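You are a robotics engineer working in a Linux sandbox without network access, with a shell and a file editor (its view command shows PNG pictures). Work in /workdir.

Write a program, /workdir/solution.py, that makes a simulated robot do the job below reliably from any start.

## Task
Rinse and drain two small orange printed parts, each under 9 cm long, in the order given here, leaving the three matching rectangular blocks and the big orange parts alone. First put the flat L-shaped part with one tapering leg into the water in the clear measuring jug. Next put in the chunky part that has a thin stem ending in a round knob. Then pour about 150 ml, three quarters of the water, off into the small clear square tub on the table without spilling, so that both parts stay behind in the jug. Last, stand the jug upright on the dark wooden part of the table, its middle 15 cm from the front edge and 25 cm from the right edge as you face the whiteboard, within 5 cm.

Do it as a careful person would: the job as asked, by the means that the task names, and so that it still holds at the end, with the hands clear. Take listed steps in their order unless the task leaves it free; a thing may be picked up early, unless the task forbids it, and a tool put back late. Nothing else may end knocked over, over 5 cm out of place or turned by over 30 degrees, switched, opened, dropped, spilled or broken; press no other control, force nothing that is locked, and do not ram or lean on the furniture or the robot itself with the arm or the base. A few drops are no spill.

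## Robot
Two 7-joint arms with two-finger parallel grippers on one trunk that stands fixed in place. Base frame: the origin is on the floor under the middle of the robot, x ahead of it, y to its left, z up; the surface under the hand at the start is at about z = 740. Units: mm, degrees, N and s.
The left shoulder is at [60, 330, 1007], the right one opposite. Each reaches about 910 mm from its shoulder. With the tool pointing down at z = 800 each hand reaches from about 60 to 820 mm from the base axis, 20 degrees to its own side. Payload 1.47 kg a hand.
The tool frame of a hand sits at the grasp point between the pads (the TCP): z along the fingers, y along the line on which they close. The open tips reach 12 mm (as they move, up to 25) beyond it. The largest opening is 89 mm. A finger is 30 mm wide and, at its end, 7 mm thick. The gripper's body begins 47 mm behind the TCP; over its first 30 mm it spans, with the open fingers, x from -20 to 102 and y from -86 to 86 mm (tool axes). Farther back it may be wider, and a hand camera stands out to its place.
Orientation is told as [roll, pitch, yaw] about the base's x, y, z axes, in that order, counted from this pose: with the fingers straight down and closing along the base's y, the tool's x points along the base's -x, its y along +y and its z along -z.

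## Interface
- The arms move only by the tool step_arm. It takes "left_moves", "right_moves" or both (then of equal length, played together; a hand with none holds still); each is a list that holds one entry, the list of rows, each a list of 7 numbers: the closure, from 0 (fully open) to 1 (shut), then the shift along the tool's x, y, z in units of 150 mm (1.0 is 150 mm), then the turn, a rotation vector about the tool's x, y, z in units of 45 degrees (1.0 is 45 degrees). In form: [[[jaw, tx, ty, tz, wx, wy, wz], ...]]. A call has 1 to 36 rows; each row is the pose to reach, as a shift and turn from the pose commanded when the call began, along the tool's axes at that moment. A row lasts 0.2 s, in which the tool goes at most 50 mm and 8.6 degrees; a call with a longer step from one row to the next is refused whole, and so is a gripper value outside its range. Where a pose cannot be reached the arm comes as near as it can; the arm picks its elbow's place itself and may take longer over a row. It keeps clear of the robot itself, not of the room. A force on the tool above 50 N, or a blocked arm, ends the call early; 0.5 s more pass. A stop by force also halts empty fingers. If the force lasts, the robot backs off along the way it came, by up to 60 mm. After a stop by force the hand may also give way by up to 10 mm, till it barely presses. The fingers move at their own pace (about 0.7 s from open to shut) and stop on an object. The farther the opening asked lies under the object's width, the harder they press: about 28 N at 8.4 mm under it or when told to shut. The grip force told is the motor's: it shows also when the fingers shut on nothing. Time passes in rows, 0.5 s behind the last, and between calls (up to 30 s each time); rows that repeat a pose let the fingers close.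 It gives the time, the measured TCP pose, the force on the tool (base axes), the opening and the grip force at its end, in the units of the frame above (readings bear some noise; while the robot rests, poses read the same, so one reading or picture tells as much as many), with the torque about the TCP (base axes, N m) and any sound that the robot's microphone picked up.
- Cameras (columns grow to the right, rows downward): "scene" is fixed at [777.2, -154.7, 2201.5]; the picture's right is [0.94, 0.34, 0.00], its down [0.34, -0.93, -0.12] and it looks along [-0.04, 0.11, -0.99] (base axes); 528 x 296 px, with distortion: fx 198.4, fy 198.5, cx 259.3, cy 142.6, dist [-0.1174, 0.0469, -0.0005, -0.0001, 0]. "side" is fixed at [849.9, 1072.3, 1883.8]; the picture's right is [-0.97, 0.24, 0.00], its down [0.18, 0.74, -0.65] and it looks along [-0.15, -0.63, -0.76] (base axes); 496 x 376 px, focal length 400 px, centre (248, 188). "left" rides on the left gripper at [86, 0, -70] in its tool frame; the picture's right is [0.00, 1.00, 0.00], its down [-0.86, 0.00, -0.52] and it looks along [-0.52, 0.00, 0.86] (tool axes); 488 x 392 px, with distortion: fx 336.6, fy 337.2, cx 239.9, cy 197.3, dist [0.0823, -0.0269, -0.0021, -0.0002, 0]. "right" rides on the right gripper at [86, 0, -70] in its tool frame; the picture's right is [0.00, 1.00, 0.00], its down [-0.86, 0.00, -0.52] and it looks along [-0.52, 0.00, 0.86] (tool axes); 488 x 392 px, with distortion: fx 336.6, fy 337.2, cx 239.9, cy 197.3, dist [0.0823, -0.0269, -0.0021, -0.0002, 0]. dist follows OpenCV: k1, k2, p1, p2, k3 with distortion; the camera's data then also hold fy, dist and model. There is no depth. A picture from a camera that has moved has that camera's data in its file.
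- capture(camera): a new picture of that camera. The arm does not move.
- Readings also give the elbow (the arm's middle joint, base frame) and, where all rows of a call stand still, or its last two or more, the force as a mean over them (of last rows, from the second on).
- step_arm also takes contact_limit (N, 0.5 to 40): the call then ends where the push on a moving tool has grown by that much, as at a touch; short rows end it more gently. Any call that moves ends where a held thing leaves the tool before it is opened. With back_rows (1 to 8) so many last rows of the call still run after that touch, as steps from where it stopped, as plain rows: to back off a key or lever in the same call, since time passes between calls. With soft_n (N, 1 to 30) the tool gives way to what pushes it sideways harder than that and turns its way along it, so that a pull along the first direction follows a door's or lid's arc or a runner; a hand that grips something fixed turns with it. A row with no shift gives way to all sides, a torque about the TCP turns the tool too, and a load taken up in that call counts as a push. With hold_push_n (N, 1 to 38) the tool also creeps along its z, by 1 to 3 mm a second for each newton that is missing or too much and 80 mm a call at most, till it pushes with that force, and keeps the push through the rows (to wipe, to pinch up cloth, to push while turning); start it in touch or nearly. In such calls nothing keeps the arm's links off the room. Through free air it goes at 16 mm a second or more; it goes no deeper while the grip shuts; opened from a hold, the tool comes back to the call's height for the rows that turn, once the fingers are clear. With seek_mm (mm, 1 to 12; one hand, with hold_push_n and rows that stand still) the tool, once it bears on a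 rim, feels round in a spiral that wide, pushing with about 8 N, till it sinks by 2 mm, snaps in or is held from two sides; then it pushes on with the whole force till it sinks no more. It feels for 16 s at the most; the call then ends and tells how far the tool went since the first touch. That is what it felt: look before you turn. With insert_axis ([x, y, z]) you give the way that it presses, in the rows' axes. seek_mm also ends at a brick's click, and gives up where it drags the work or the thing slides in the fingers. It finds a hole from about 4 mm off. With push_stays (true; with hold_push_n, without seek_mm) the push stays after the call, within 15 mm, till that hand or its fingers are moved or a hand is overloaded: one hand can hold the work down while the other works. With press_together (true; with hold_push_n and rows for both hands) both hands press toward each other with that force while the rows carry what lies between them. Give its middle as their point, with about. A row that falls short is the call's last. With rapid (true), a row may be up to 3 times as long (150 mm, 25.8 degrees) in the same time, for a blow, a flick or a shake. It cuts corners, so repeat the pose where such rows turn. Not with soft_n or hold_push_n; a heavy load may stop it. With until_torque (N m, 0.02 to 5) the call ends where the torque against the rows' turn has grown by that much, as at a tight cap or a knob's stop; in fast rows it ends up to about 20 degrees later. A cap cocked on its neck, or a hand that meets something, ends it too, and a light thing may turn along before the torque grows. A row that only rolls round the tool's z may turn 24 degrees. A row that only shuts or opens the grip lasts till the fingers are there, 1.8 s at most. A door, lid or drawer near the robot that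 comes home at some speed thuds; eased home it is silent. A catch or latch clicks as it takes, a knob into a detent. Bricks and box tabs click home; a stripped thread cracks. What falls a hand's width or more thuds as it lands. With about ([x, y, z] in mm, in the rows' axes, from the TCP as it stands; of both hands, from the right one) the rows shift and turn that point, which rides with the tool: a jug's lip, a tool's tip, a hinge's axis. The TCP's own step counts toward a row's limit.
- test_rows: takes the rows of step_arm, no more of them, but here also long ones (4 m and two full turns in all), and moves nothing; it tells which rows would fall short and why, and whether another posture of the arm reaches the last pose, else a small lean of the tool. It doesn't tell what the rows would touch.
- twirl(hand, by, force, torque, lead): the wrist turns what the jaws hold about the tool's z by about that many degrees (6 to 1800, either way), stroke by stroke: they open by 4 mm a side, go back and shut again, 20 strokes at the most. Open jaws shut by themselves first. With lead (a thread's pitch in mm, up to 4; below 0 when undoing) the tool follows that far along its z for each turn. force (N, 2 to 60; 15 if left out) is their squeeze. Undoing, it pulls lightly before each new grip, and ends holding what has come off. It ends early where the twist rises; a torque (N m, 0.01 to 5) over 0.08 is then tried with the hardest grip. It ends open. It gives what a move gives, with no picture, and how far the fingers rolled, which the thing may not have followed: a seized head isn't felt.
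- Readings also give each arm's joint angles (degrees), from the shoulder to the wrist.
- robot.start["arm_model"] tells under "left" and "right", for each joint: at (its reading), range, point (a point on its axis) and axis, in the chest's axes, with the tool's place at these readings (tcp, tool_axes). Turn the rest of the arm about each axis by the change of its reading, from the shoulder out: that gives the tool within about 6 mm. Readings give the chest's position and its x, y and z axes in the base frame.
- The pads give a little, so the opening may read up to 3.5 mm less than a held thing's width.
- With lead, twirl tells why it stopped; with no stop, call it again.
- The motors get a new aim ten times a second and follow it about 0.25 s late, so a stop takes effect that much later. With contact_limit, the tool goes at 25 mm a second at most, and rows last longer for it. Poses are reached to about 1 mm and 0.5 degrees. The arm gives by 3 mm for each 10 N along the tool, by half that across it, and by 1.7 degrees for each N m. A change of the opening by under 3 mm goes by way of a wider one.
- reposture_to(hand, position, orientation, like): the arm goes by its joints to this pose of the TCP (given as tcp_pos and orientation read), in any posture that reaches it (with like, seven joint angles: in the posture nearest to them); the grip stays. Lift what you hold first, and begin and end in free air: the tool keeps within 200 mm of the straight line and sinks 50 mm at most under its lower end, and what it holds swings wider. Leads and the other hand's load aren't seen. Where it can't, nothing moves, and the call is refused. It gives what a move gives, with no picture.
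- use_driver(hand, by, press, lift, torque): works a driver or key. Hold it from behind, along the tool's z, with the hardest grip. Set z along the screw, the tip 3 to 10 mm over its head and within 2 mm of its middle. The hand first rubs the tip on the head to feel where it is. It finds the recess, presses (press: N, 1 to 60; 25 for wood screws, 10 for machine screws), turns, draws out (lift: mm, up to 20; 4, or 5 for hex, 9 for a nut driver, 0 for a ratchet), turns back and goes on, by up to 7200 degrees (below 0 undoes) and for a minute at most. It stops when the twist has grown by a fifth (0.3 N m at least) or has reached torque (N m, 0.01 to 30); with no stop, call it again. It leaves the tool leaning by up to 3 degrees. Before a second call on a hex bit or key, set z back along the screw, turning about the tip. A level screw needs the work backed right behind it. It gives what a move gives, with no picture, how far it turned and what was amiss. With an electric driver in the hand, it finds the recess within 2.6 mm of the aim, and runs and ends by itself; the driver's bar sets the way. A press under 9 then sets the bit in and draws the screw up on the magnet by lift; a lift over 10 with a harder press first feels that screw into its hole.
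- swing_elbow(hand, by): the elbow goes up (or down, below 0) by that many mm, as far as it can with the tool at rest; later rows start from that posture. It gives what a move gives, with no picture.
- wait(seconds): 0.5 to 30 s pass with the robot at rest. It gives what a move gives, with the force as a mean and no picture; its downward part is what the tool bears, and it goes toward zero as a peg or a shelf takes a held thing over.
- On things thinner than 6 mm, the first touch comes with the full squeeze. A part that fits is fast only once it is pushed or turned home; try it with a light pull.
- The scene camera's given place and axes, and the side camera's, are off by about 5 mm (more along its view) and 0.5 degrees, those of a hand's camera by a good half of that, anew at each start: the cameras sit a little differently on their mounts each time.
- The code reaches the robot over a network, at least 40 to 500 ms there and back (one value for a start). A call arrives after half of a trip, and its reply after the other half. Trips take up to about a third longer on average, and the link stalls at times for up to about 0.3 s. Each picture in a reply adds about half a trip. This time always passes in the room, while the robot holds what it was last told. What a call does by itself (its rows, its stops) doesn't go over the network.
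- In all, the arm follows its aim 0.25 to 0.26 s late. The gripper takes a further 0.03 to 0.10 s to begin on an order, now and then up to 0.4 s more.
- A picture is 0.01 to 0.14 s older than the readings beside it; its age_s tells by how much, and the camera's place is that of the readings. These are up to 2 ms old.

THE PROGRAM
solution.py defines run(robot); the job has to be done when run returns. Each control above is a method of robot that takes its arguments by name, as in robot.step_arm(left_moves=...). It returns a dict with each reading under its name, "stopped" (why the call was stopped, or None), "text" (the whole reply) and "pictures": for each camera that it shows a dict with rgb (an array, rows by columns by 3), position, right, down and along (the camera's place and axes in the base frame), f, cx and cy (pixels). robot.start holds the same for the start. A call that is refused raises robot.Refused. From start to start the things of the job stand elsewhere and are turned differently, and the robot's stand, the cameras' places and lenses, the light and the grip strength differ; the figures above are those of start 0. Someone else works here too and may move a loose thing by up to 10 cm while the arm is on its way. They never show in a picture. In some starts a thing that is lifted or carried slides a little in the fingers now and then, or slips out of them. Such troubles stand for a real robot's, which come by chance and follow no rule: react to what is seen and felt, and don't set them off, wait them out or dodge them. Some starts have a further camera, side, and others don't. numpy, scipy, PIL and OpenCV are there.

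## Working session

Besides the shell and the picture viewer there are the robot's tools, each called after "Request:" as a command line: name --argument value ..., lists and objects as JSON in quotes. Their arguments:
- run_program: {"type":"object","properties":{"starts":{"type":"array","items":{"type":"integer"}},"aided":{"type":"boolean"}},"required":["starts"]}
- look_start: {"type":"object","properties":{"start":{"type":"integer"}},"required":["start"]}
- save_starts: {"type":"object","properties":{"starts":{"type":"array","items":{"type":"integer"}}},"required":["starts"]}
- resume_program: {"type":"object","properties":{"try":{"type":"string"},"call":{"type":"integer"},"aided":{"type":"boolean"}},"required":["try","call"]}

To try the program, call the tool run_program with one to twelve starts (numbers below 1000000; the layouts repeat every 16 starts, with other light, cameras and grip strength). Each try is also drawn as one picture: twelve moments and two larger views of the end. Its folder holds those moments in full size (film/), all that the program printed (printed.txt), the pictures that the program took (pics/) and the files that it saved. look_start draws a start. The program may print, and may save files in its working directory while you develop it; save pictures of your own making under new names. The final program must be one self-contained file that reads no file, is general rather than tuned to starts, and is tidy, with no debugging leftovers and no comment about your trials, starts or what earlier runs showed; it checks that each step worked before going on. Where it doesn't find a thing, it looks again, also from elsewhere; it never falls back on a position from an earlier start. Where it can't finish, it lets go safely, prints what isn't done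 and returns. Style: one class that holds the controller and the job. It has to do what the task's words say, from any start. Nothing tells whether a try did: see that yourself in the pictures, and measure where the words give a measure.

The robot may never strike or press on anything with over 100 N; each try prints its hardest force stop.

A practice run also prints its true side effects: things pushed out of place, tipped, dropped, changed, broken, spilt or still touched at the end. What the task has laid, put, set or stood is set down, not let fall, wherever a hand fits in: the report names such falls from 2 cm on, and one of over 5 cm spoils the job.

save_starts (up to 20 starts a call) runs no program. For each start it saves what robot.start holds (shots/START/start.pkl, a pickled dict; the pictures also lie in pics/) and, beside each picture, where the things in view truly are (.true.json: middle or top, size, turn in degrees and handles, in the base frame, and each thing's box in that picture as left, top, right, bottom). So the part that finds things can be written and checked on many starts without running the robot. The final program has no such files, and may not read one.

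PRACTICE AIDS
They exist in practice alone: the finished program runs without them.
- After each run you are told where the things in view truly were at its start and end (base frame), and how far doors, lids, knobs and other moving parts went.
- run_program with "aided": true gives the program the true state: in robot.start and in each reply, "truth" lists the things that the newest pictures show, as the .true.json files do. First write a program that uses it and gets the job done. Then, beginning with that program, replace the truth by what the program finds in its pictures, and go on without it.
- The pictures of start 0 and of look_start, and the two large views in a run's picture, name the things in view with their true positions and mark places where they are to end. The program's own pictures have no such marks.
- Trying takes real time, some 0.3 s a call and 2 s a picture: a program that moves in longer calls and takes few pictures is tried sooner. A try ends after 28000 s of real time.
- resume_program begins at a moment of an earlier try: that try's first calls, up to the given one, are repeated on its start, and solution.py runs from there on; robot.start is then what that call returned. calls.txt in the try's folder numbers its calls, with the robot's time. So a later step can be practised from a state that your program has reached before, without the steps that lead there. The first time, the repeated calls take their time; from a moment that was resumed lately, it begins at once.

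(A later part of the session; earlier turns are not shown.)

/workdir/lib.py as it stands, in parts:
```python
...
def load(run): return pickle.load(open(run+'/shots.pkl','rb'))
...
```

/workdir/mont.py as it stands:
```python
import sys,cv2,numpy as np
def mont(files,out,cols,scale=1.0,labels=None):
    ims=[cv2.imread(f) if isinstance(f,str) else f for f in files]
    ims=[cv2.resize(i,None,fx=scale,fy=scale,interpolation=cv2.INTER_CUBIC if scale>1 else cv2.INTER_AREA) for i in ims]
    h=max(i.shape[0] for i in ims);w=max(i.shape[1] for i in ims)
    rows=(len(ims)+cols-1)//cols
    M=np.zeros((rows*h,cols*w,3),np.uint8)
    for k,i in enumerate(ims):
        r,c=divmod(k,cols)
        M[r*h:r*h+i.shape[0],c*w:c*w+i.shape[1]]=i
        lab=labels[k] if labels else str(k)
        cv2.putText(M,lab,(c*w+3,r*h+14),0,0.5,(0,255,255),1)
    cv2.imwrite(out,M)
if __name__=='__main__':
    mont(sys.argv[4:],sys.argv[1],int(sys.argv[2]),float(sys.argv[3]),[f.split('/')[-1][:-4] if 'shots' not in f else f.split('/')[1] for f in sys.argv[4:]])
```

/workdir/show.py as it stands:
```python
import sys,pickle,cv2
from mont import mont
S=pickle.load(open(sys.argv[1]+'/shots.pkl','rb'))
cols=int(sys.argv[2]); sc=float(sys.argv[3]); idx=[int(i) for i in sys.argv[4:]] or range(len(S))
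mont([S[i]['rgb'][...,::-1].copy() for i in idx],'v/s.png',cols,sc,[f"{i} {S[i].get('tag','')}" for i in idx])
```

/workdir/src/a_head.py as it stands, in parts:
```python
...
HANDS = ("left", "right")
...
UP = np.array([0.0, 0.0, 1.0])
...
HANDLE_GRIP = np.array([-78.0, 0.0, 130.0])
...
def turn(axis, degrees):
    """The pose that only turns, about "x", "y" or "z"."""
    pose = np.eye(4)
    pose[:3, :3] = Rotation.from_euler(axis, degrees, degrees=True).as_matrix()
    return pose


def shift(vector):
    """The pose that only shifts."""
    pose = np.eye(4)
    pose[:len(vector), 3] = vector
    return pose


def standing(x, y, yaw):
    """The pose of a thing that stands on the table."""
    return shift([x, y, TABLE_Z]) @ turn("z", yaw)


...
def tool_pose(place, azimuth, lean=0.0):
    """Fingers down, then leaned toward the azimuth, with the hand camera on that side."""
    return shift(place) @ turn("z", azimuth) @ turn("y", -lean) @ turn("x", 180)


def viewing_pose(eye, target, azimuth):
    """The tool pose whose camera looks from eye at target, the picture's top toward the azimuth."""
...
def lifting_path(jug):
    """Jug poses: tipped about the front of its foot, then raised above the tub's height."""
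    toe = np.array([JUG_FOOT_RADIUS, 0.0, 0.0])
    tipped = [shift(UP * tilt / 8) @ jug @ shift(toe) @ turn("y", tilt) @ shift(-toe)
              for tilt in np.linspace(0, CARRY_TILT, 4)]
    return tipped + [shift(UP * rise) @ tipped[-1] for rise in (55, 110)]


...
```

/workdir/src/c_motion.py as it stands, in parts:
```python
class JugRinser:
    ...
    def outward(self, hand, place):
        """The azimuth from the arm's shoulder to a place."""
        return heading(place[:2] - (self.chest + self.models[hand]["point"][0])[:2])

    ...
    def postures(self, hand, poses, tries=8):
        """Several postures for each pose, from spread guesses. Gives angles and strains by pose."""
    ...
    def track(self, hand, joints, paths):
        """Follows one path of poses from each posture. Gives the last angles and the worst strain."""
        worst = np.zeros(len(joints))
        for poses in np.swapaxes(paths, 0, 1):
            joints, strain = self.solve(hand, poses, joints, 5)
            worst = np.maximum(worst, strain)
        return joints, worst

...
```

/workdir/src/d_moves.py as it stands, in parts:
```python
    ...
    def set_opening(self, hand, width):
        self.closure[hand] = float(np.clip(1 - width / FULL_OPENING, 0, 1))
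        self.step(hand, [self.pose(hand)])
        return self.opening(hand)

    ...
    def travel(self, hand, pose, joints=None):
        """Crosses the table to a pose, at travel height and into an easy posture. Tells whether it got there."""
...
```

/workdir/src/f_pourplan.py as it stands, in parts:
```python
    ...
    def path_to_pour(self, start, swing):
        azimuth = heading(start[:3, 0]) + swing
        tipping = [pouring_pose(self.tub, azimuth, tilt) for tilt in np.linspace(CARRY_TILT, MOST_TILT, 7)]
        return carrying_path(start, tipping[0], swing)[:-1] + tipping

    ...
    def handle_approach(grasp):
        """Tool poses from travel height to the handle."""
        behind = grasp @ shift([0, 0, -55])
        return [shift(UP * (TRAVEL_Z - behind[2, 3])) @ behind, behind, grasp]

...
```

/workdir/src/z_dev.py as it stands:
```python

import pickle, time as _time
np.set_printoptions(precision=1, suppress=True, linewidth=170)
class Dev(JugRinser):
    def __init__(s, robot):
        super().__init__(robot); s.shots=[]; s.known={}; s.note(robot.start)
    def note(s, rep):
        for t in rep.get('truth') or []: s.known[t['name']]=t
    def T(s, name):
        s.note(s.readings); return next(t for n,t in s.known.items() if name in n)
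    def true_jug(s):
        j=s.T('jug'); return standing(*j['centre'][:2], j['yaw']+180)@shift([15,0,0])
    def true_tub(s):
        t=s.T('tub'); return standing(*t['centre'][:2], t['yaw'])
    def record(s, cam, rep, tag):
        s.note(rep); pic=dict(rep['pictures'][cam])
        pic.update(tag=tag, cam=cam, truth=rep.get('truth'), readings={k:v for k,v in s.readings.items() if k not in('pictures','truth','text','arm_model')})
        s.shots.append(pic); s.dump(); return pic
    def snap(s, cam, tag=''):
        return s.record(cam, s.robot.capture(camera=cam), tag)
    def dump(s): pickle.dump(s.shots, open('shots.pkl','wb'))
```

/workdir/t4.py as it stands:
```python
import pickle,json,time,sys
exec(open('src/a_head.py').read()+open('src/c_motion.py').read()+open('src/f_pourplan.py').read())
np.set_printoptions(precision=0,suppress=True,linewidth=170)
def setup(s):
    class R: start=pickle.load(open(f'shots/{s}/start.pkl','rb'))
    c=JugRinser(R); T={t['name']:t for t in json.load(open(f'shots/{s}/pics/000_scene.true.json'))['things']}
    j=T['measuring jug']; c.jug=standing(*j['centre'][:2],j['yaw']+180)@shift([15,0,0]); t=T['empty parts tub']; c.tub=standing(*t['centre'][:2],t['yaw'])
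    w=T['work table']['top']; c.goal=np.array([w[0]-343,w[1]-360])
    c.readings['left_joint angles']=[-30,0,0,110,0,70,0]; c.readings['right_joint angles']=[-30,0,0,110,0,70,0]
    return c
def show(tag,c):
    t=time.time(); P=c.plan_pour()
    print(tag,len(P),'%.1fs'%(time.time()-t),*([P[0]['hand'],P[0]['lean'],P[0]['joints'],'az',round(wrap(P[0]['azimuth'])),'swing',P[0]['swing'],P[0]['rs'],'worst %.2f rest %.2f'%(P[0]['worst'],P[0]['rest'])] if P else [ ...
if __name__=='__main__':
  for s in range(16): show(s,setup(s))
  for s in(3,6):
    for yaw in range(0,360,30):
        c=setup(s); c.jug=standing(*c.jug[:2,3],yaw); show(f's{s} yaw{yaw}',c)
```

```bash
cd /workdir; cat > t5.py <<'E'
from t4 import *
for s in (5,9,1,11,3):
  c=setup(s); print('start',s)
  lift=lifting_path(c.jug); swings=np.arange(-260,261,20)
  carries=np.array([c.path_to_pour(lift[-1],sw) for sw in swings])
  for hand,lean in itertools.product(HANDS,(-25,-15,0)):
    grip=tool_pose(HANDLE_GRIP,180,lean); ap=c.handle_approach(c.jug@grip)
    joints,strains=(a[0] for a in c.postures(hand,ap[:1])); order=np.argsort(strains)
    distinct=[i for n,i in enumerate(order) if strains[i]<1.5 and all(np.abs(joints[i]-joints[k]).max()>25 for k in order[:n])]
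    for st in joints[distinct]:
        lifted,strain=c.track(hand,st[None],np.array([ap+[p@grip for p in lift]]))
        poured,worst=c.track(hand,np.repeat(lifted,len(swings),0),carries@grip)
        o=np.argsort(worst)[:4]
        print(' ',hand,lean,st,'lift %.2f'%strain[0],[(int(swings[i]),round(worst[i],2)) for i in o],poured[o[0]])
E
python3 t5.py
```

```text
start 5
  left 0 [ 51.  48.   0.  39.  -0.  93. -39.] lift 0.86 [(160, np.float64(0.0)), (0, np.float64(0.01)), (140, np.float64(0.06)), (-20, np.float64(0.08))] [ 31.  12.  13. 124. -68. 101. 140.]
  right -25 [  5. -10.  -2. 123.  27.  67.  83.] lift 0.00 [(100, np.float64(11.54)), (200, np.float64(11.59)), (-120, np.float64(11.59)), (20, np.float64(11.6))] [ 81.  30. -29.  93. -55.  32.  91.]
  right -15 [ 11.  -9.  -1. 121.  16.  66.  94.] lift 0.00 [(60, np.float64(11.53)), (-140, np.float64(11.58)), (-120, np.float64(11.59)), (240, np.float64(11.69))] [ 78.  53. -19.  56. -51.  84. 106.]
  right 0 [ 21.  -6.  -2. 117.  -0.  70. 109.] lift 0.00 [(200, np.float64(11.21)), (-260, np.float64(11.34)), (-200, np.float64(11.36)), (-180, np.float64(11.43))] [ -9.  75.  82.  95.  13.  26. -93.]
  right 0 [-17.  -7.  34. 116.   4.  70. 105.] lift 0.23 [(200, np.float64(11.28)), (-200, np.float64(11.35)), (-180, np.float64(11.41)), (-220, np.float64(11.43))] [-10.  94.  93.  94. -29.  29. -66.]
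start 9
  left 0 [ 44.  33.   7.  64.  -4.  83. -40.] lift 0.00 [(0, np.float64(0.01)), (-20, np.float64(0.12)), (160, np.float64(0.16)), (140, np.float64(0.24))] [   8.    3.  -23.  136.   73.   94. -140.]
  right -25 [ 12.  -9.  -1. 123.  27.  64.  89.] lift 0.00 [(140, np.float64(11.61)), (-120, np.float64(11.62)), (-140, np.float64(11.67)), (-100, np.float64(11.69))] [ 68.  26. -18. 106. -26.  -8.  33.]
  right -15 [ 18.  -7.  -2. 120.  16.  64. 100.] lift 0.00 [(240, np.float64(11.4)), (120, np.float64(11.54)), (-180, np.float64(11.61)), (-120, np.float64(11.63))] [ 29.  76.  59.  24.   9.  99. -93.]
  right 0 [ 29.  -3.  -5. 113.  -0.  70. 115.] lift 0.00 [(220, np.float64(10.96)), (60, np.float64(11.16)), (240, np.float64(11.31)), (200, np.float64(11.33))] [   3.   68.   68.   75.   25.   59. -101.]
  right 0 [-14.  -3.  38. 113.   2.  70. 113.] lift 0.22 [(60, np.float64(11.22)), (240, np.float64(11.39)), (-240, np.float64(11.4)), (200, np.float64(11.41))] [ 67.  59.  13.  53. -87. 103. 114.]
start 1
  left -25 [ 61.  47. -12.  41.  -7. 112. -40.] lift 0.77 [(180, np.float64(0.22)), (200, np.float64(0.27)), (160, np.float64(0.38)), (0, np.float64(0.56))] [ 18. -12.  14. 135. -43.  92. 134.]
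  left -15 [ 50.  31.   5.  66. -11.  95. -35.] lift 0.00 [(180, np.float64(0.27)), (200, np.float64(0.39)), (0, np.float64(0.46)), (-20, np.float64(0.46))] [ -7.  -7.  42. 134. -46.  96. 138.]
  left 0 [ 43.  16.   7.  89.  -2.  75. -40.] lift 0.00 [(-20, np.float64(0.44)), (0, np.float64(0.48)), (-40, np.float64(0.74)), (160, np.float64(0.77))] [  23.   10.  -48.  129.   53.  116. -151.]
  right -25 [ 17. -16.   2. 130.  28.  60.  96.] lift 0.09 [(140, np.float64(11.51)), (100, np.float64(11.59)), (20, np.float64(11.62)), (-60, np.float64(11.69))] [ 85.  31. -31. 101. -29.  -4.  46.]
  right -25 [-15. -18.  31. 129.  37.  65.  89.] lift 0.30 [(20, np.float64(11.54)), (140, np.float64(11.56)), (100, np.float64(11.63)), (-60, np.float64(11.69))] [ 80.  57. -23.  41. -17. 112. 127.]
  right -15 [ 23. -13.   2. 126.  16.  62. 108.] lift 0.00 [(220, np.float64(11.53)), (-260, np.float64(11.54)), (80, np.float64(11.55)), (240, np.float64(11.61))] [ 19.  52.  51.  75.  34.  54. -97.]
  right -15 [-17. -17.  38. 125.  27.  65.  99.] lift 0.40 [(220, np.float64(11.61)), (240, np.float64(11.69)), (180, np.float64(11.71)), (-120, np.float64(11.71))] [ 10.  67.  74.  77.   2.  49. -81.]
  right 0 [ 34.  -6.  -1. 117.  -0.  70. 123.] lift 0.06 [(240, np.float64(11.26)), (-180, np.float64(11.54)), (-200, np.float64(11.55)), (140, np.float64(11.57))] [ 43.  87.  65.   7.  16. 101. -91.]
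  right 0 [-21. -10.  50. 117.   8.  70. 116.] lift 0.53 [(-200, np.float64(11.47)), (-180, np.float64(11.56)), (-160, np.float64(11.58)), (-120, np.float64(11.6))] [ 50.  28.  13.  97. 164.  26. 175.]
start 11
  left -15 [ 55.  42. -11.  50.  -3. 100. -44.] lift 0.46 [(180, np.float64(0.02)), (160, np.float64(0.03)), (140, np.float64(0.07)), (0, np.float64(0.25))] [ 38.  14.   4. 110. -46. 106. 140.]
  left 0 [ 39.  24.   7.  78.  -3.  78. -44.] lift 0.00 [(0, np.float64(0.04)), (-20, np.float64(0.06)), (-40, np.float64(0.19)), (140, np.float64(0.2))] [  11.    0.  -19.  138.   78.   89. -139.]
  right -25 [ 20.  -6.  -2. 121.  27.  60.  95.] lift 0.00 [(240, np.float64(0.54)), (40, np.float64(1.36)), (-120, np.float64(11.36)), (-140, np.float64(11.54))] [ 16.  61.  55.  53.  10.  89. -96.]
  right -15 [ 26.  -4.  -4. 116.  15.  62. 106.] lift 0.00 [(240, np.float64(0.49)), (60, np.float64(1.45)), (-120, np.float64(11.41)), (40, np.float64(11.51))] [ 15.  65.  55.  52.  17.  91. -99.]
  right -15 [-12.  -5.  33. 116.  19.  63. 104.] lift 0.15 [(240, np.float64(0.89)), (60, np.float64(1.48)), (220, np.float64(11.23)), (-120, np.float64(11.34))] [ 10.  80.  87.  52. -14.  90. -86.]
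  right 0 [ 38.   2.  -8. 107.   0.  71. 120.] lift 0.00 [(240, np.float64(0.5)), (220, np.float64(0.59)), (60, np.float64(0.88)), (80, np.float64(1.17))] [  17.   68.   47.   49.   35.   96. -105.]
  right 0 [ -8.   3.  39. 107.  -2.  71. 121.] lift 0.25 [(60, np.float64(0.49)), (240, np.float64(0.98)), (220, np.float64(1.08)), (80, np.float64(1.29))] [ 60.  49.  20.  70. -89. 105. 121.]
start 3
  right -25 [  8.  -0.  -4. 113.  27.  68.  83.] lift 0.00 [(40, np.float64(0.8)), (240, np.float64(0.96)), (140, np.float64(11.54)), (-120, np.float64(11.56))] [ 67.  57. -10.  40. -44. 103. 108.]
  right -15 [ 14.   0.  -6. 111.  16.  67.  93.] lift 0.00 [(40, np.float64(0.93)), (240, np.float64(1.21)), (220, np.float64(11.08)), (-140, np.float64(11.5))] [ 70.  63. -13.  37. -50. 106. 108.]
  right 0 [ 25.   3.  -9. 106.   0.  71. 106.] lift 0.00 [(220, np.float64(0.59)), (60, np.float64(0.67)), (40, np.float64(1.11)), (240, np.float64(1.49))] [  -1.   61.   58.   76.   36.   69. -107.]
```

```bash
cd /workdir; cat > t6.py <<'E'
from t4 import *
exec(open('src/b_cam.py').read())
c=setup(0); c.jug=c.tub=None
V={'Lsurvey':('left',[520,340,1230],[690,330,740],0),'Rsurvey':('right',[540,-180,1230],[730,-130,740],0),
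   'woodR':('right',[560,-90,1230],[450,-70,740],0),'woodL':('left',[560,150,1230],[450,130,740],0),
   'corner':('right',[500,-500,1230],[400,-500,740],0),
   'parkL':('left',[430,560,1230],[430,300,740],20),'parkR':('right',[430,-560,1230],[430,-300,740],-20)}
for k,(h,e,t,a) in V.items():
    p=viewing_pose(e,t,a); j,s=(x[0] for x in c.postures(h,[p])); i=np.argmin(s)
    print(k,p[:3,3],p[:3,2]*100,j[i],'%.2f'%s[i])
for s in range(16):
    R=pickle.load(open(f'shots/{s}/start.pkl','rb')); print(s,R['left_tcp_pos'],R['right_tcp_pos'],R['left_orientation'],list(R['pictures']))
E
python3 t6.py
```

```text
Lsurvey [ 519.  338. 1119.] [ 77.  -1. -64.] [-25. -37.  23. 145.  40.  23. -30.] 0.30
Rsurvey [ 543. -169. 1120.] [ 79.   6. -61.] [ 27. -24.  -8. 137. -46.  20.  58.] 0.19
woodR [ 501.  -86. 1136.] [ 32.   4. -95.] [ 33.  -8.  -0. 104.  -9.  68.  35.] 0.00
woodL [ 501.  146. 1136.] [ 32.  -4. -95.] [ 25. -14.  -0. 110.  -6.  67.  27.] 0.00
corner [ 443. -500. 1135.] [ 34.   0. -94.] [-28. -25.  -1. 119.  10.  68. -31.] 0.00
parkL [ 395.  501. 1143.] [ 49. -26. -83.] [-42. -31.  -3. 125.  31.  77. -24.] 0.00
parkR [ 395. -501. 1143.] [ 49.  26. -83.] [-42. -31.  -3. 125.  31.  77. -24.] 0.00
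0 [324.3, 219.3, 1201.1] [366.9, -136.2, 1169.6] [0.0, 0.0, 0.0] ['scene', 'right', 'left', 'side']
1 [345.8, 184.4, 1187.5] [384.3, -75.1, 1103.4] [0.0, 0.0, 0.0] ['scene', 'right', 'left', 'side']
2 [369.2, 130.4, 1187.6] [340.7, -193.0, 1175.3] [0.0, 0.0, 0.0] ['scene', 'right', 'left', 'side']
3 [361.1, 594.0, 1158.9] [359.3, -155.6, 1107.0] [0.0, 0.0, 0.0] ['scene', 'right', 'left', 'side']
4 [377.4, 104.5, 1192.3] [337.1, -199.0, 1140.8] [0.0, 0.0, 0.0] ['scene', 'right', 'left', 'side']
5 [368.9, 131.2, 1127.3] [351.5, -172.7, 1181.0] [0.0, 0.0, 0.0] ['scene', 'right', 'left', 'side']
6 [317.6, 42.7, 1160.8] [362.3, -287.5, 1108.4] [0.0, 0.0, 0.0] ['scene', 'right', 'left', 'side']
7 [337.4, 198.9, 1186.3] [380.3, -92.8, 1138.9] [0.0, 0.0, 0.0] ['scene', 'right', 'left', 'side']
8 [363.7, 145.0, 1187.8] [349.6, -176.0, 1171.0] [0.0, 0.0, 0.0] ['scene', 'right', 'left', 'side']
9 [414.0, 206.8, 1143.3] [355.2, -164.7, 1122.8] [0.0, 0.0, 0.0] ['scene', 'right', 'left', 'side']
10 [369.3, 130.7, 1204.5] [364.5, -143.3, 1118.9] [0.0, 0.0, 0.0] ['scene', 'right', 'left', 'side']
11 [345.8, 183.8, 1170.0] [377.5, -104.5, 1154.9] [0.0, 0.0, 0.0] ['scene', 'right', 'left', 'side']
12 [354.0, 167.8, 1135.7] [365.6, -140.4, 1128.9] [0.0, 0.0, 0.0] ['scene', 'right', 'left', 'side']
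13 [385.8, 256.0, 1154.1] [368.5, -133.0, 1178.4] [0.0, -0.1, 0.0] ['scene', 'right', 'left', 'side']
14 [376.7, 107.2, 1129.5] [354.4, -166.4, 1104.4] [0.1, 0.0, 0.0] ['scene', 'right', 'left', 'side']
15 [366.1, 138.5, 1177.9] [367.7, -134.5, 1106.2] [0.0, 0.0, 0.0] ['scene', 'right', 'left', 'side']
```

```bash
cd /workdir; cat > build.sh <<'E'
#!/bin/bash
# build.sh extra.py : dev build
cat src/a_head.py src/b_cam.py src/c_motion.py src/d_moves.py src/f_pourplan.py src/z_dev.py $1 > solution.py
python3 -m py_compile solution.py
E
chmod +x build.sh
cat > ex7.py <<'E'

def run(robot):
    c=Dev(robot); rng=np.random.default_rng(int(robot.start['left_tcp_pos'][0]*10))
    for cam in ('scene',): c.record(cam, robot.start, 'scene')
    def view(h,e,t,a,tag):
        ok=c.travel(h,viewing_pose(np.array(e,float),t,a)); c.snap(h,tag); print(tag,ok,round(c.readings['time'],1),c.joints(h))
    def best(h,poses,tag,back):
        j,s=c.postures(h,poses); s=s+np.arange(len(poses))[:,None]*0.02
        i,k=np.unravel_index(np.argmin(s),s.shape)
        if s[i,k]>1: print(tag,'no pose'); return
        ok=c.travel(h,poses[i]@shift([0,0,-back]),j[i,k]); c.snap(h,tag); print(tag,i,ok,round(c.readings['time'],1),c.joints(h))
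    def above(h,p,z,tag):
        o=c.outward(h,p); d=turn('z',o)[:3,0]; t=np.r_[p[:2]+rng.normal(0,12,2),800]
        far=np.linalg.norm(p[:2]-[60,330 if h=='left' else -330])
        view(h,t+UP*(z-800)+d*(40 if far<560 else -40),t,o,tag)
    view('left',[520,340,1230],[690,330,740],0,'Lsurvey')
    view('right',[500,-500,1230],[400,-500,740],0,'corner')
    t=c.T('gripper finger'); P=standing(*t['centre'][:2],t['yaw'])
    best('left',[P@tool_pose([-6.6,8.8,28],-28+f,l) for l in (0,20,40) for f in (0,180)],'preL',100)
    view('left',[560,150,1230],[450,130,740],0,'woodL')
    above('left',c.true_tub()[:3,3],1100,'tubtop')
    c.set_opening('left',24); J=c.true_jug()[:3,3]
    best('left',[tool_pose([*J[:2],960],c.outward('left',J),l) for l in (0,15,30)],'overjug',0)
    c.set_opening('left',89)
    view('left',[430,560,1230],[430,300,740],20,'parkL')
    view('right',[540,-180,1230],[730,-130,740],0,'Rsurvey')
    t=c.T('pivot arm'); P=standing(*t['centre'][:2],t['yaw'])
    best('right',[P@tool_pose([0,-10,28],f,l) for l in (0,20,40) for f in (90,270,0,180)],'preT',100)
    view('right',[560,-90,1230],[450,-70,740],0,'woodR')
    above('right',c.true_jug()[:3,3],1140,'jugtop')
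    c.set_opening('right',70)
    best('right',[c.true_jug()@tool_pose(HANDLE_GRIP,180,l) for l in ((-25,-15,0) if rng.random()<0.6 else (0,-15,-25))],'prehandle',70)
    c.set_opening('right',89)
    view('right',[430,-560,1230],[430,-300,740],-20,'parkR')
E
./build.sh ex7.py
```

```text
(no output)
```

Request:
run_program --starts '[1,4,6,8]' --aided true

```text
start 1: the program ran to its end; ended at 67 s after 36 calls; force stops 0; side effects: none; picture: runs/009_start1/film.png
truly, at the start (base frame, mm): printed gripper finger middle [669.0, 512.0, 747.0], turned -177.0 degrees; measuring jug middle [432.0, -25.0, 812.0], turned -90.0 degrees; printed pivot arm middle [762.0, -38.0, 753.0], turned 78.0 degrees; empty parts tub middle [383.0, 285.0, 782.0], turned -147.0 degrees; work table top [713.0, 190.0, 740.0], turned -90.0 degrees; signal wire middle [544.0, -16.0, 741.0]; signal wire middle [546.0, -14.0, 741.0]; bus adapter board middle [611.0, -120.0, 746.0], turned 164.0 degrees; block three brass insert middle [500.0, 170.0, 757.0], slid to 0.0 (shut 0.0, open 4.0); bus adapter board middle [612.0, -170.0, 746.0], turned -29.0 degrees; voltage converter board middle [607.0, -224.0, 748.0], turned 118.0 degrees; printed mount block middle [500.0, 170.0, 748.0], turned -87.0 degrees
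truly, at the end (base frame, mm): printed gripper finger middle [669.0, 512.0, 747.0], turned -177.0 degrees; measuring jug middle [432.0, -25.0, 812.0], turned -90.0 degrees; printed pivot arm middle [762.0, -38.0, 753.0], turned 78.0 degrees; empty parts tub middle [383.0, 285.0, 782.0], turned -147.0 degrees; work table top [713.0, 190.0, 740.0], turned -90.0 degrees; harness wire middle [532.0, -571.0, 772.0]; heat shrink pack middle [667.0, -640.0, 872.0], turned -90.0 degrees; harness wire middle [543.0, -595.0, 772.0]; harness wire middle [518.0, -576.0, 756.0]; harness wire middle [540.0, -607.0, 767.0]; cycloid disc middle [512.0, 480.0, 744.0], turned -90.0 degrees; harness wire middle [542.0, -559.0, 755.0]; harness wire middle [531.0, -649.0, 773.0]; new ring bearing middle [512.0, 390.0, 743.0], turned -90.0 degrees; harness wire middle [536.0, -664.0, 766.0]
truly, parts that move: block three brass insert slides from 0 (shut) to 4 (open) mm: 0 at the start, 0 to 0 on the way, 0 at the end; block two brass insert slides from 0 (shut) to 4 (open) mm: 0 at the start, 0 to 0 on the way, 0 at the end; block one brass insert slides from 0 (shut) to 4 (open) mm: 0 at the start, 0 to 0 on the way, 0 at the end; iron heat key slides from 0 (shut) to 2 (open) mm: -0 at the start, -0 to -0 on the way, -0 at the end
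Lsurvey True 3.4 [-24.  -37.3  21.9 145.3  37.7  22.7 -28.2]
corner True 7.2 [-31.  -24.9   1.6 119.3  11.   68.7 -31.9]
preL 0 True 13.9 [  2.8  41.3 -26.7  78.5  19.3  64.6 128.5]
woodL True 22.1 [ 33.5 -13.9  -7.  109.9  -8.7  66.3  29.1]
tubtop True 25.3 [ 26.7 -51.5 -18.8 157.7 -21.4  49.7  14.7]
overjug 0 True 30.6 [ 49.3   6.9  -7.3 109.7   1.4  63.5  -1.1]
parkL True 36.8 [-21.5 -33.  -17.3 125.8  22.3  72.2 -16.3]
Rsurvey True 40.3 [ 25.3 -23.7  -5.6 136.9 -44.1  20.3  57.5]
preT 9 True 44.2 [ 32.5  40.7  -4.7  90.1 -54.   28.   85.7]
woodR True 49.5 [ 22.6  -8.4   8.7 103.9  -6.7  67.3  33.2]
jugtop True 52.7 [ 31.8 -16.3   6.  130.3   3.7  41.7  -4.6]
prehandle 0 True 59.5 [ 33.7  -3.   -0.7 125.   -0.1  58.1 123. ]
parkR True 66.9 [-21.6 -33.1 -17.4 125.9  22.4  72.2 -16.5]

start 4: the program ran to its end; ended at 68 s after 36 calls; force stops 0; side effects: none; picture: runs/009_start4/film.png
truly, at the start (base frame, mm): printed gripper finger middle [666.0, 213.0, 747.0], turned -8.0 degrees; measuring jug middle [462.0, -121.0, 812.0], turned 135.0 degrees; printed pivot arm middle [694.0, -127.0, 753.0], turned -103.0 degrees; empty parts tub middle [415.0, 41.0, 782.0], turned -6.0 degrees; work table top [763.0, 90.0, 740.0], turned -90.0 degrees
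truly, at the end (base frame, mm): printed gripper finger middle [666.0, 213.0, 747.0], turned -8.0 degrees; measuring jug middle [462.0, -121.0, 812.0], turned 135.0 degrees; printed pivot arm middle [694.0, -127.0, 753.0], turned -103.0 degrees; empty parts tub middle [415.0, 41.0, 782.0], turned -6.0 degrees; work table top [763.0, 90.0, 740.0], turned -90.0 degrees; harness wire middle [582.0, -671.0, 772.0]
truly, parts that move: block two brass insert slides from 0 (shut) to 4 (open) mm: 0 at the start, 0 to 0 on the way, 0 at the end; block one brass insert slides from 0 (shut) to 4 (open) mm: 0 at the start, 0 to 0 on the way, 0 at the end; motor six rotor turns from 0 (shut) to 360 (open) degrees: 0 at the start, 0 to 0 on the way, 0 at the end; block three brass insert slides from 0 (shut) to 4 (open) mm: 0 at the start, 0 to 0 on the way, 0 at the end
Lsurvey True 3.4 [-23.8 -37.2  21.8 145.3  38.3  22.6 -29. ]
corner True 7.3 [-31.9 -24.9   2.3 119.3  11.4  68.7 -32.2]
preL 0 True 12.9 [  7.3  32.    3.4  89.5  -2.3  58.4 -24.9]
woodL True 18.6 [ 14.3 -14.    9.5 109.3  -3.3  66.8  25.1]
tubtop True 22.1 [ 28.6 -21.   11.2 140.    5.5  37.2  -3. ]
overjug 0 True 27.3 [35.5 30.8 17.3 77.5 -9.  72.7  5.1]
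parkL True 36.1 [ -0.8 -38.3 -30.4 126.   10.1  68.8  -5.6]
Rsurvey True 39.6 [ 25.4 -23.7  -5.8 137.  -44.3  20.1  57.6]
preT 0 True 44.2 [ 25.2  43.1 -10.8  72.    8.2  65.8  26.8]
woodR True 49.9 [ 38.1  -8.4  -5.2 104.2  -9.5  67.6  35.5]
jugtop True 53.0 [ 44.  -24.6 -13.5 136.6 -11.3  43.2  11.5]
prehandle 0 True 59.8 [ 42.7  -2.9   7.8 128.1 -28.5  60.6 -68.9]
parkR True 66.9 [-21.4 -32.9 -17.2 125.7  22.2  72.1 -16.3]

start 6: the program ran to its end; ended at 65 s after 37 calls; force stops 0; side effects: none; picture: runs/009_start6/film.png
truly, at the start (base frame, mm): printed gripper finger middle [674.0, 323.0, 747.0], turned -8.0 degrees; measuring jug middle [432.0, -225.0, 812.0], turned -90.0 degrees; printed pivot arm middle [832.0, -274.0, 753.0], turned 11.0 degrees; empty parts tub middle [393.0, 84.0, 782.0], turned -141.0 degrees; work table top [712.0, -10.0, 740.0], turned -90.0 degrees; signal wire middle [544.0, -216.0, 741.0]; signal wire middle [546.0, -214.0, 741.0]; bus adapter board middle [611.0, -320.0, 746.0], turned 164.0 degrees; block two brass insert middle [500.0, 35.0, 757.0], slid to 0.0 (shut 0.0, open 4.0); block three brass insert middle [500.0, -30.0, 757.0], slid to 0.0 (shut 0.0, open 4.0)
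truly, at the end (base frame, mm): printed gripper finger middle [674.0, 323.0, 747.0], turned -8.0 degrees; measuring jug middle [432.0, -225.0, 812.0], turned -90.0 degrees; printed pivot arm middle [832.0, -274.0, 753.0], turned 11.0 degrees; empty parts tub middle [393.0, 84.0, 782.0], turned -141.0 degrees; work table top [712.0, -10.0, 740.0], turned -90.0 degrees; rubber stud cap middle [624.0, 526.0, 765.0], turned -176.0 degrees
truly, parts that move: block two brass insert slides from 0 (shut) to 4 (open) mm: 0 at the start, 0 to 0 on the way, 0 at the end; block three brass insert slides from 0 (shut) to 4 (open) mm: 0 at the start, 0 to 0 on the way, 0 at the end; trip button slides from 0 (shut) to 3 (open) mm: -0 at the start, -0 to -0 on the way, -0 at the end; reset lever turns from 0 (shut) to 35 (open) degrees: 0.3 at the start, 0.3 to 0.3 on the way, 0.3 at the end; block one brass insert slides from 0 (shut) to 4 (open) mm: 0 at the start, 0 to 0 on the way, 0 at the end; iron heat key slides from 0 (shut) to 2 (open) mm: -0 at the start, -0 to -0 on the way, -0 at the end; press carriage slides from 0 (shut) to 32 (open) mm: -0 at the start, -0 to -0 on the way, -0 at the end
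Lsurvey True 3.2 [-23.9 -37.1  21.8 145.2  37.9  22.7 -28.8]
corner True 6.8 [-30.4 -24.8   1.2 119.3  10.8  68.7 -31.7]
preL 0 True 12.7 [ -4.7  31.9   5.5  89.6  -3.   58.7 -34.4]
woodL True 18.9 [  6.3 -14.4  16.3 109.7  -1.2  66.4  23. ]
tubtop True 21.8 [ 22.5 -28.2  14.8 145.4  10.8  38.6  -5.9]
overjug 1 True 27.9 [51.6 25.9  4.7 88.3 -2.5 51.   1.2]
parkL True 34.2 [-21.7 -33.1 -17.  125.9  22.3  72.1 -16.3]
Rsurvey True 37.6 [ 25.1 -23.7  -5.6 137.1 -44.1  19.9  57.3]
preT 6 True 42.9 [  0.5  46.9   2.8  72.6   1.5  40.8 -10. ]
woodR True 48.8 [ 19.4  -8.7  12.  103.8  -6.6  67.6  33.5]
jugtop True 51.5 [ 21.4 -36.1  -0.3 145.7  -2.1  46.    4.5]
prehandle 0 True 58.0 [ -1.7 -13.   -9.6 137.7  25.4  62.8  65.7]
parkR True 64.3 [-21.4 -33.1 -17.4 125.9  22.2  72.1 -16.5]

start 8: the program ran to its end; ended at 53 s after 37 calls; force stops 0; side effects: none; picture: runs/009_start8/film.png
truly, at the start (base frame, mm): printed gripper finger middle [608.0, 322.0, 747.0], turned 4.0 degrees; measuring jug middle [420.0, -119.0, 812.0], turned 128.0 degrees; printed pivot arm middle [849.0, -128.0, 753.0], turned -90.0 degrees; empty parts tub middle [396.0, 66.0, 782.0], turned -51.0 degrees; work table top [713.0, 90.0, 740.0], turned -90.0 degrees
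truly, at the end (base frame, mm): printed gripper finger middle [608.0, 322.0, 747.0], turned 4.0 degrees; measuring jug middle [420.0, -119.0, 812.0], turned 128.0 degrees; printed pivot arm middle [849.0, -128.0, 753.0], turned -90.0 degrees; empty parts tub middle [396.0, 66.0, 782.0], turned -51.0 degrees; work table top [713.0, 90.0, 740.0], turned -90.0 degrees; harness wire middle [532.0, -671.0, 772.0]; cycloid disc middle [512.0, 380.0, 744.0], turned -90.0 degrees; harness wire middle [518.0, -676.0, 756.0]; harness wire middle [542.0, -659.0, 755.0]; harness wire middle [543.0, -695.0, 772.0]
truly, parts that move: block one brass insert slides from 0 (shut) to 4 (open) mm: 0 at the start, 0 to 0 on the way, 0 at the end; block two brass insert slides from 0 (shut) to 4 (open) mm: 0 at the start, 0 to 0 on the way, 0 at the end; motor six rotor turns from 0 (shut) to 360 (open) degrees: 0 at the start, 0 to 0 on the way, 0 at the end; block three brass insert slides from 0 (shut) to 4 (open) mm: 0 at the start, 0 to 0 on the way, 0 at the end; iron heat key slides from 0 (shut) to 2 (open) mm: -0 at the start, -0 to -0 on the way, -0 at the end; press carriage slides from 0 (shut) to 32 (open) mm: -0 at the start, -0 to -0 on the way, -0 at the end
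Lsurvey True 3.2 [-24.2 -37.2  22.  145.1  38.4  22.9 -28.7]
corner True 6.2 [-31.8 -25.    2.2 119.4  11.6  68.6 -32.1]
preL 0 True 10.3 [ -2.7  19.4   3.2 108.8  -1.7  51.6 -22.8]
woodL True 14.8 [  6.7 -14.1  15.9 109.5  -1.6  66.   23.9]
tubtop True 17.5 [ 23.7 -28.4  13.9 145.3  11.3  39.4  -8. ]
overjug 0 True 22.8 [47.7 23.9  4.5 86.7 -2.  69.5  1.2]
parkL True 29.1 [-21.6 -32.8 -17.1 125.6  22.2  72.2 -16.3]
Rsurvey True 31.9 [ 25.1 -23.7  -5.4 137.  -44.7  20.1  58.2]
preT 8 True 36.3 [ 10.8  43.8   4.8  88.3 -54.4  14.6  62.4]
woodR True 40.2 [ 30.7  -8.4   1.5 104.1  -8.3  67.3  34.5]
jugtop True 42.5 [ 34.1 -28.3  -6.9 140.   -4.5  43.8   1.7]
prehandle 0 True 48.1 [ 51.4  -3.    3.6 127.3 -25.8  65.7 -60.5]
parkR True 53.2 [-21.5 -33.3 -17.3 126.   22.3  71.9 -16.4]
```

```bash
ls -la --time-style=full-iso /workdir/runs/*/shots.pkl | tail -4
```

```text
-rw-r--r-- 1 agent agent  7986281 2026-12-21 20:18:15.151104622 +0000 /workdir/runs/009_start1/shots.pkl
-rw-r--r-- 1 agent agent  7980908 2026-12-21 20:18:12.099104516 +0000 /workdir/runs/009_start4/shots.pkl
-rw-r--r-- 1 agent agent  7981094 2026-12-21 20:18:12.471104529 +0000 /workdir/runs/009_start6/shots.pkl
-rw-r--r-- 1 agent agent  7982904 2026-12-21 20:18:04.943104270 +0000 /workdir/runs/009_start8/shots.pkl
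```

```bash
cd /workdir; python3 show.py runs/009_start4 4 1.0 1 2 3 4 5 6 7 8 9 10 11 12; cp v/s.png v/s2.png; python3 show.py runs/009_start6 4 1.0 1 2 3 4 5 6 7 8 9 10 11 12
```

```text
(no output)
```

View /workdir/v/s2.png

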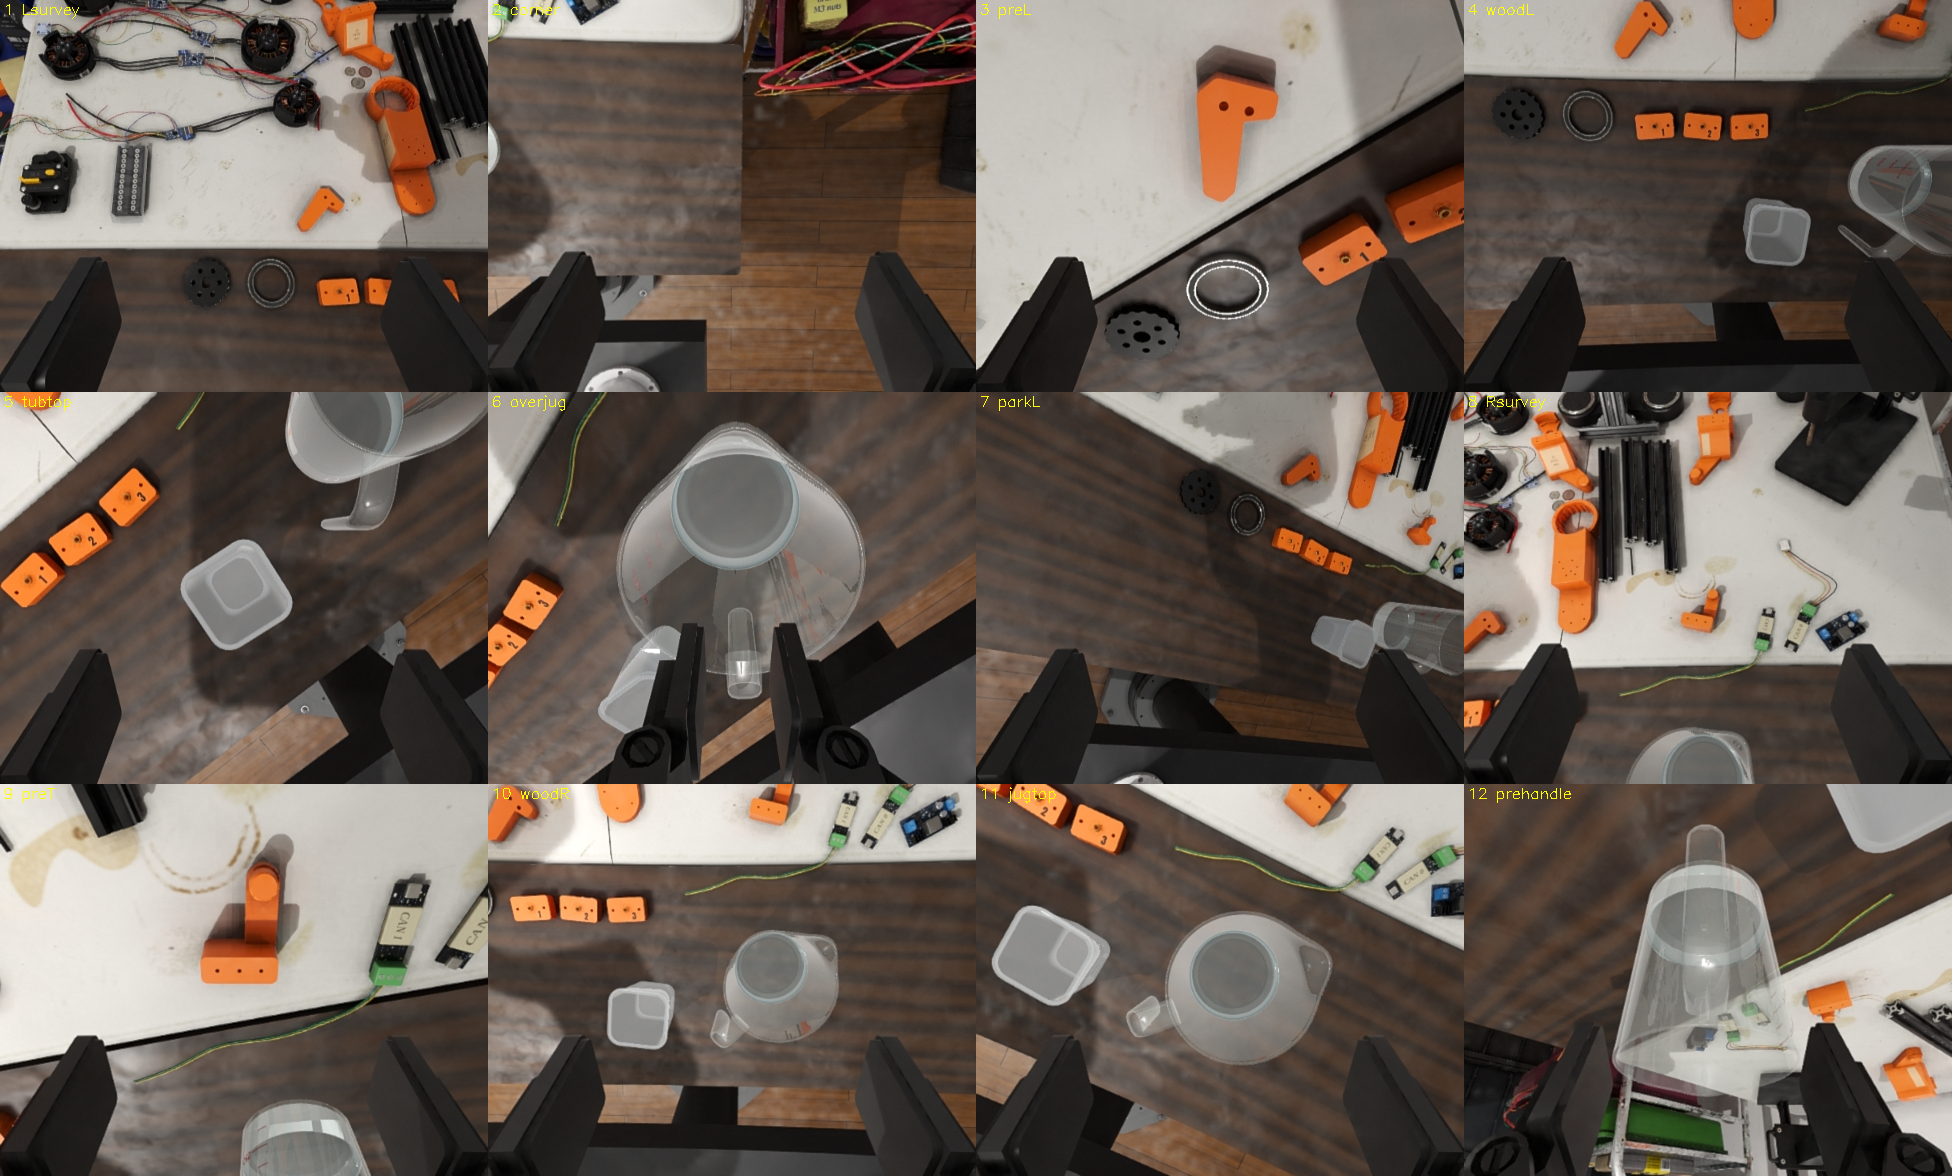

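View /workdir/v/s.png

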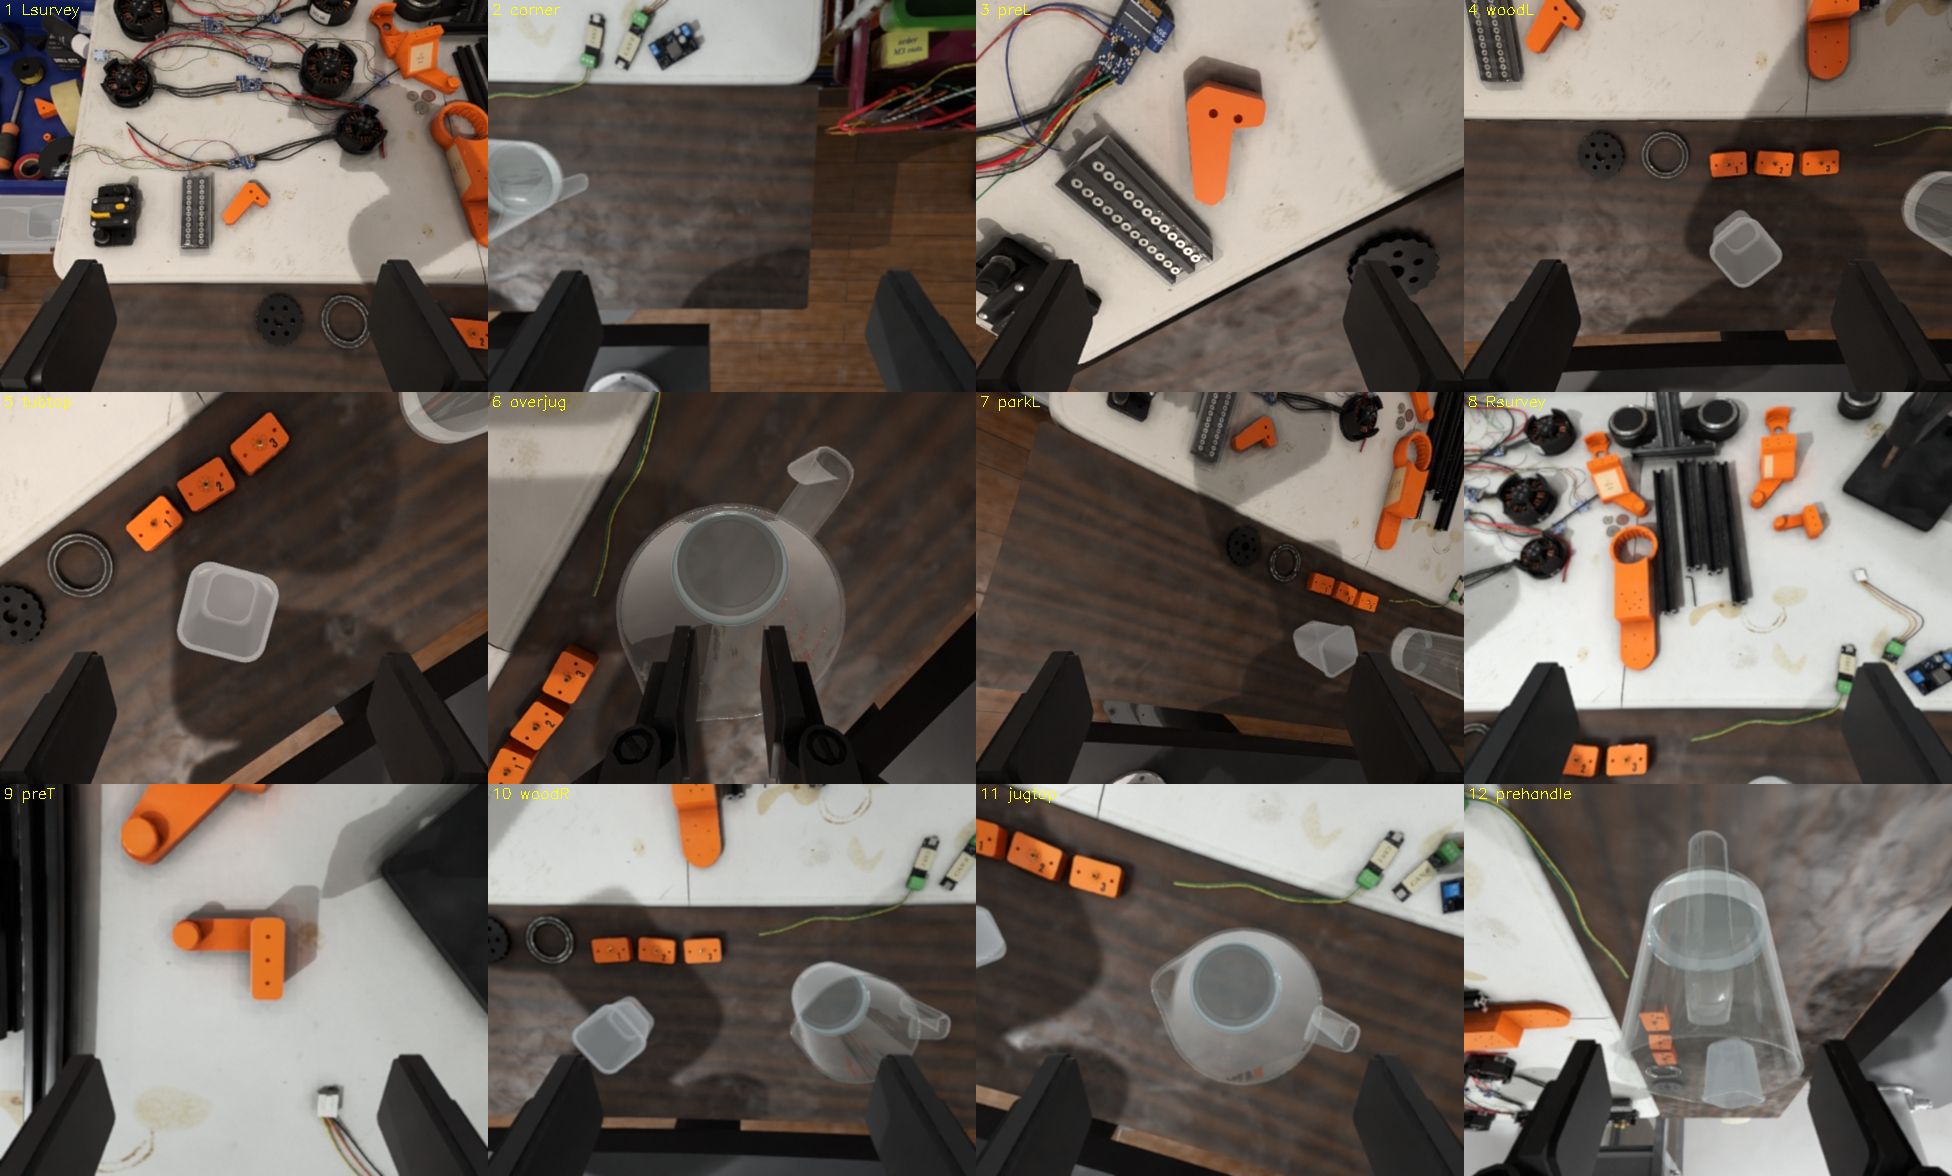

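```bash
cd /workdir; sed -i "s/\[560,150,1230\],\[450,130,740\]/[520,170,1340],[420,150,740]/; s/\[560,-90,1230\],\[450,-70,740\]/[520,-130,1340],[420,-110,740]/; s/\[500,-500,1230\],\[400,-500,740\]/[470,-500,1280],[350,-500,740]/" ex7.py; ./build.sh ex7.py
```

```text
(no output)
```

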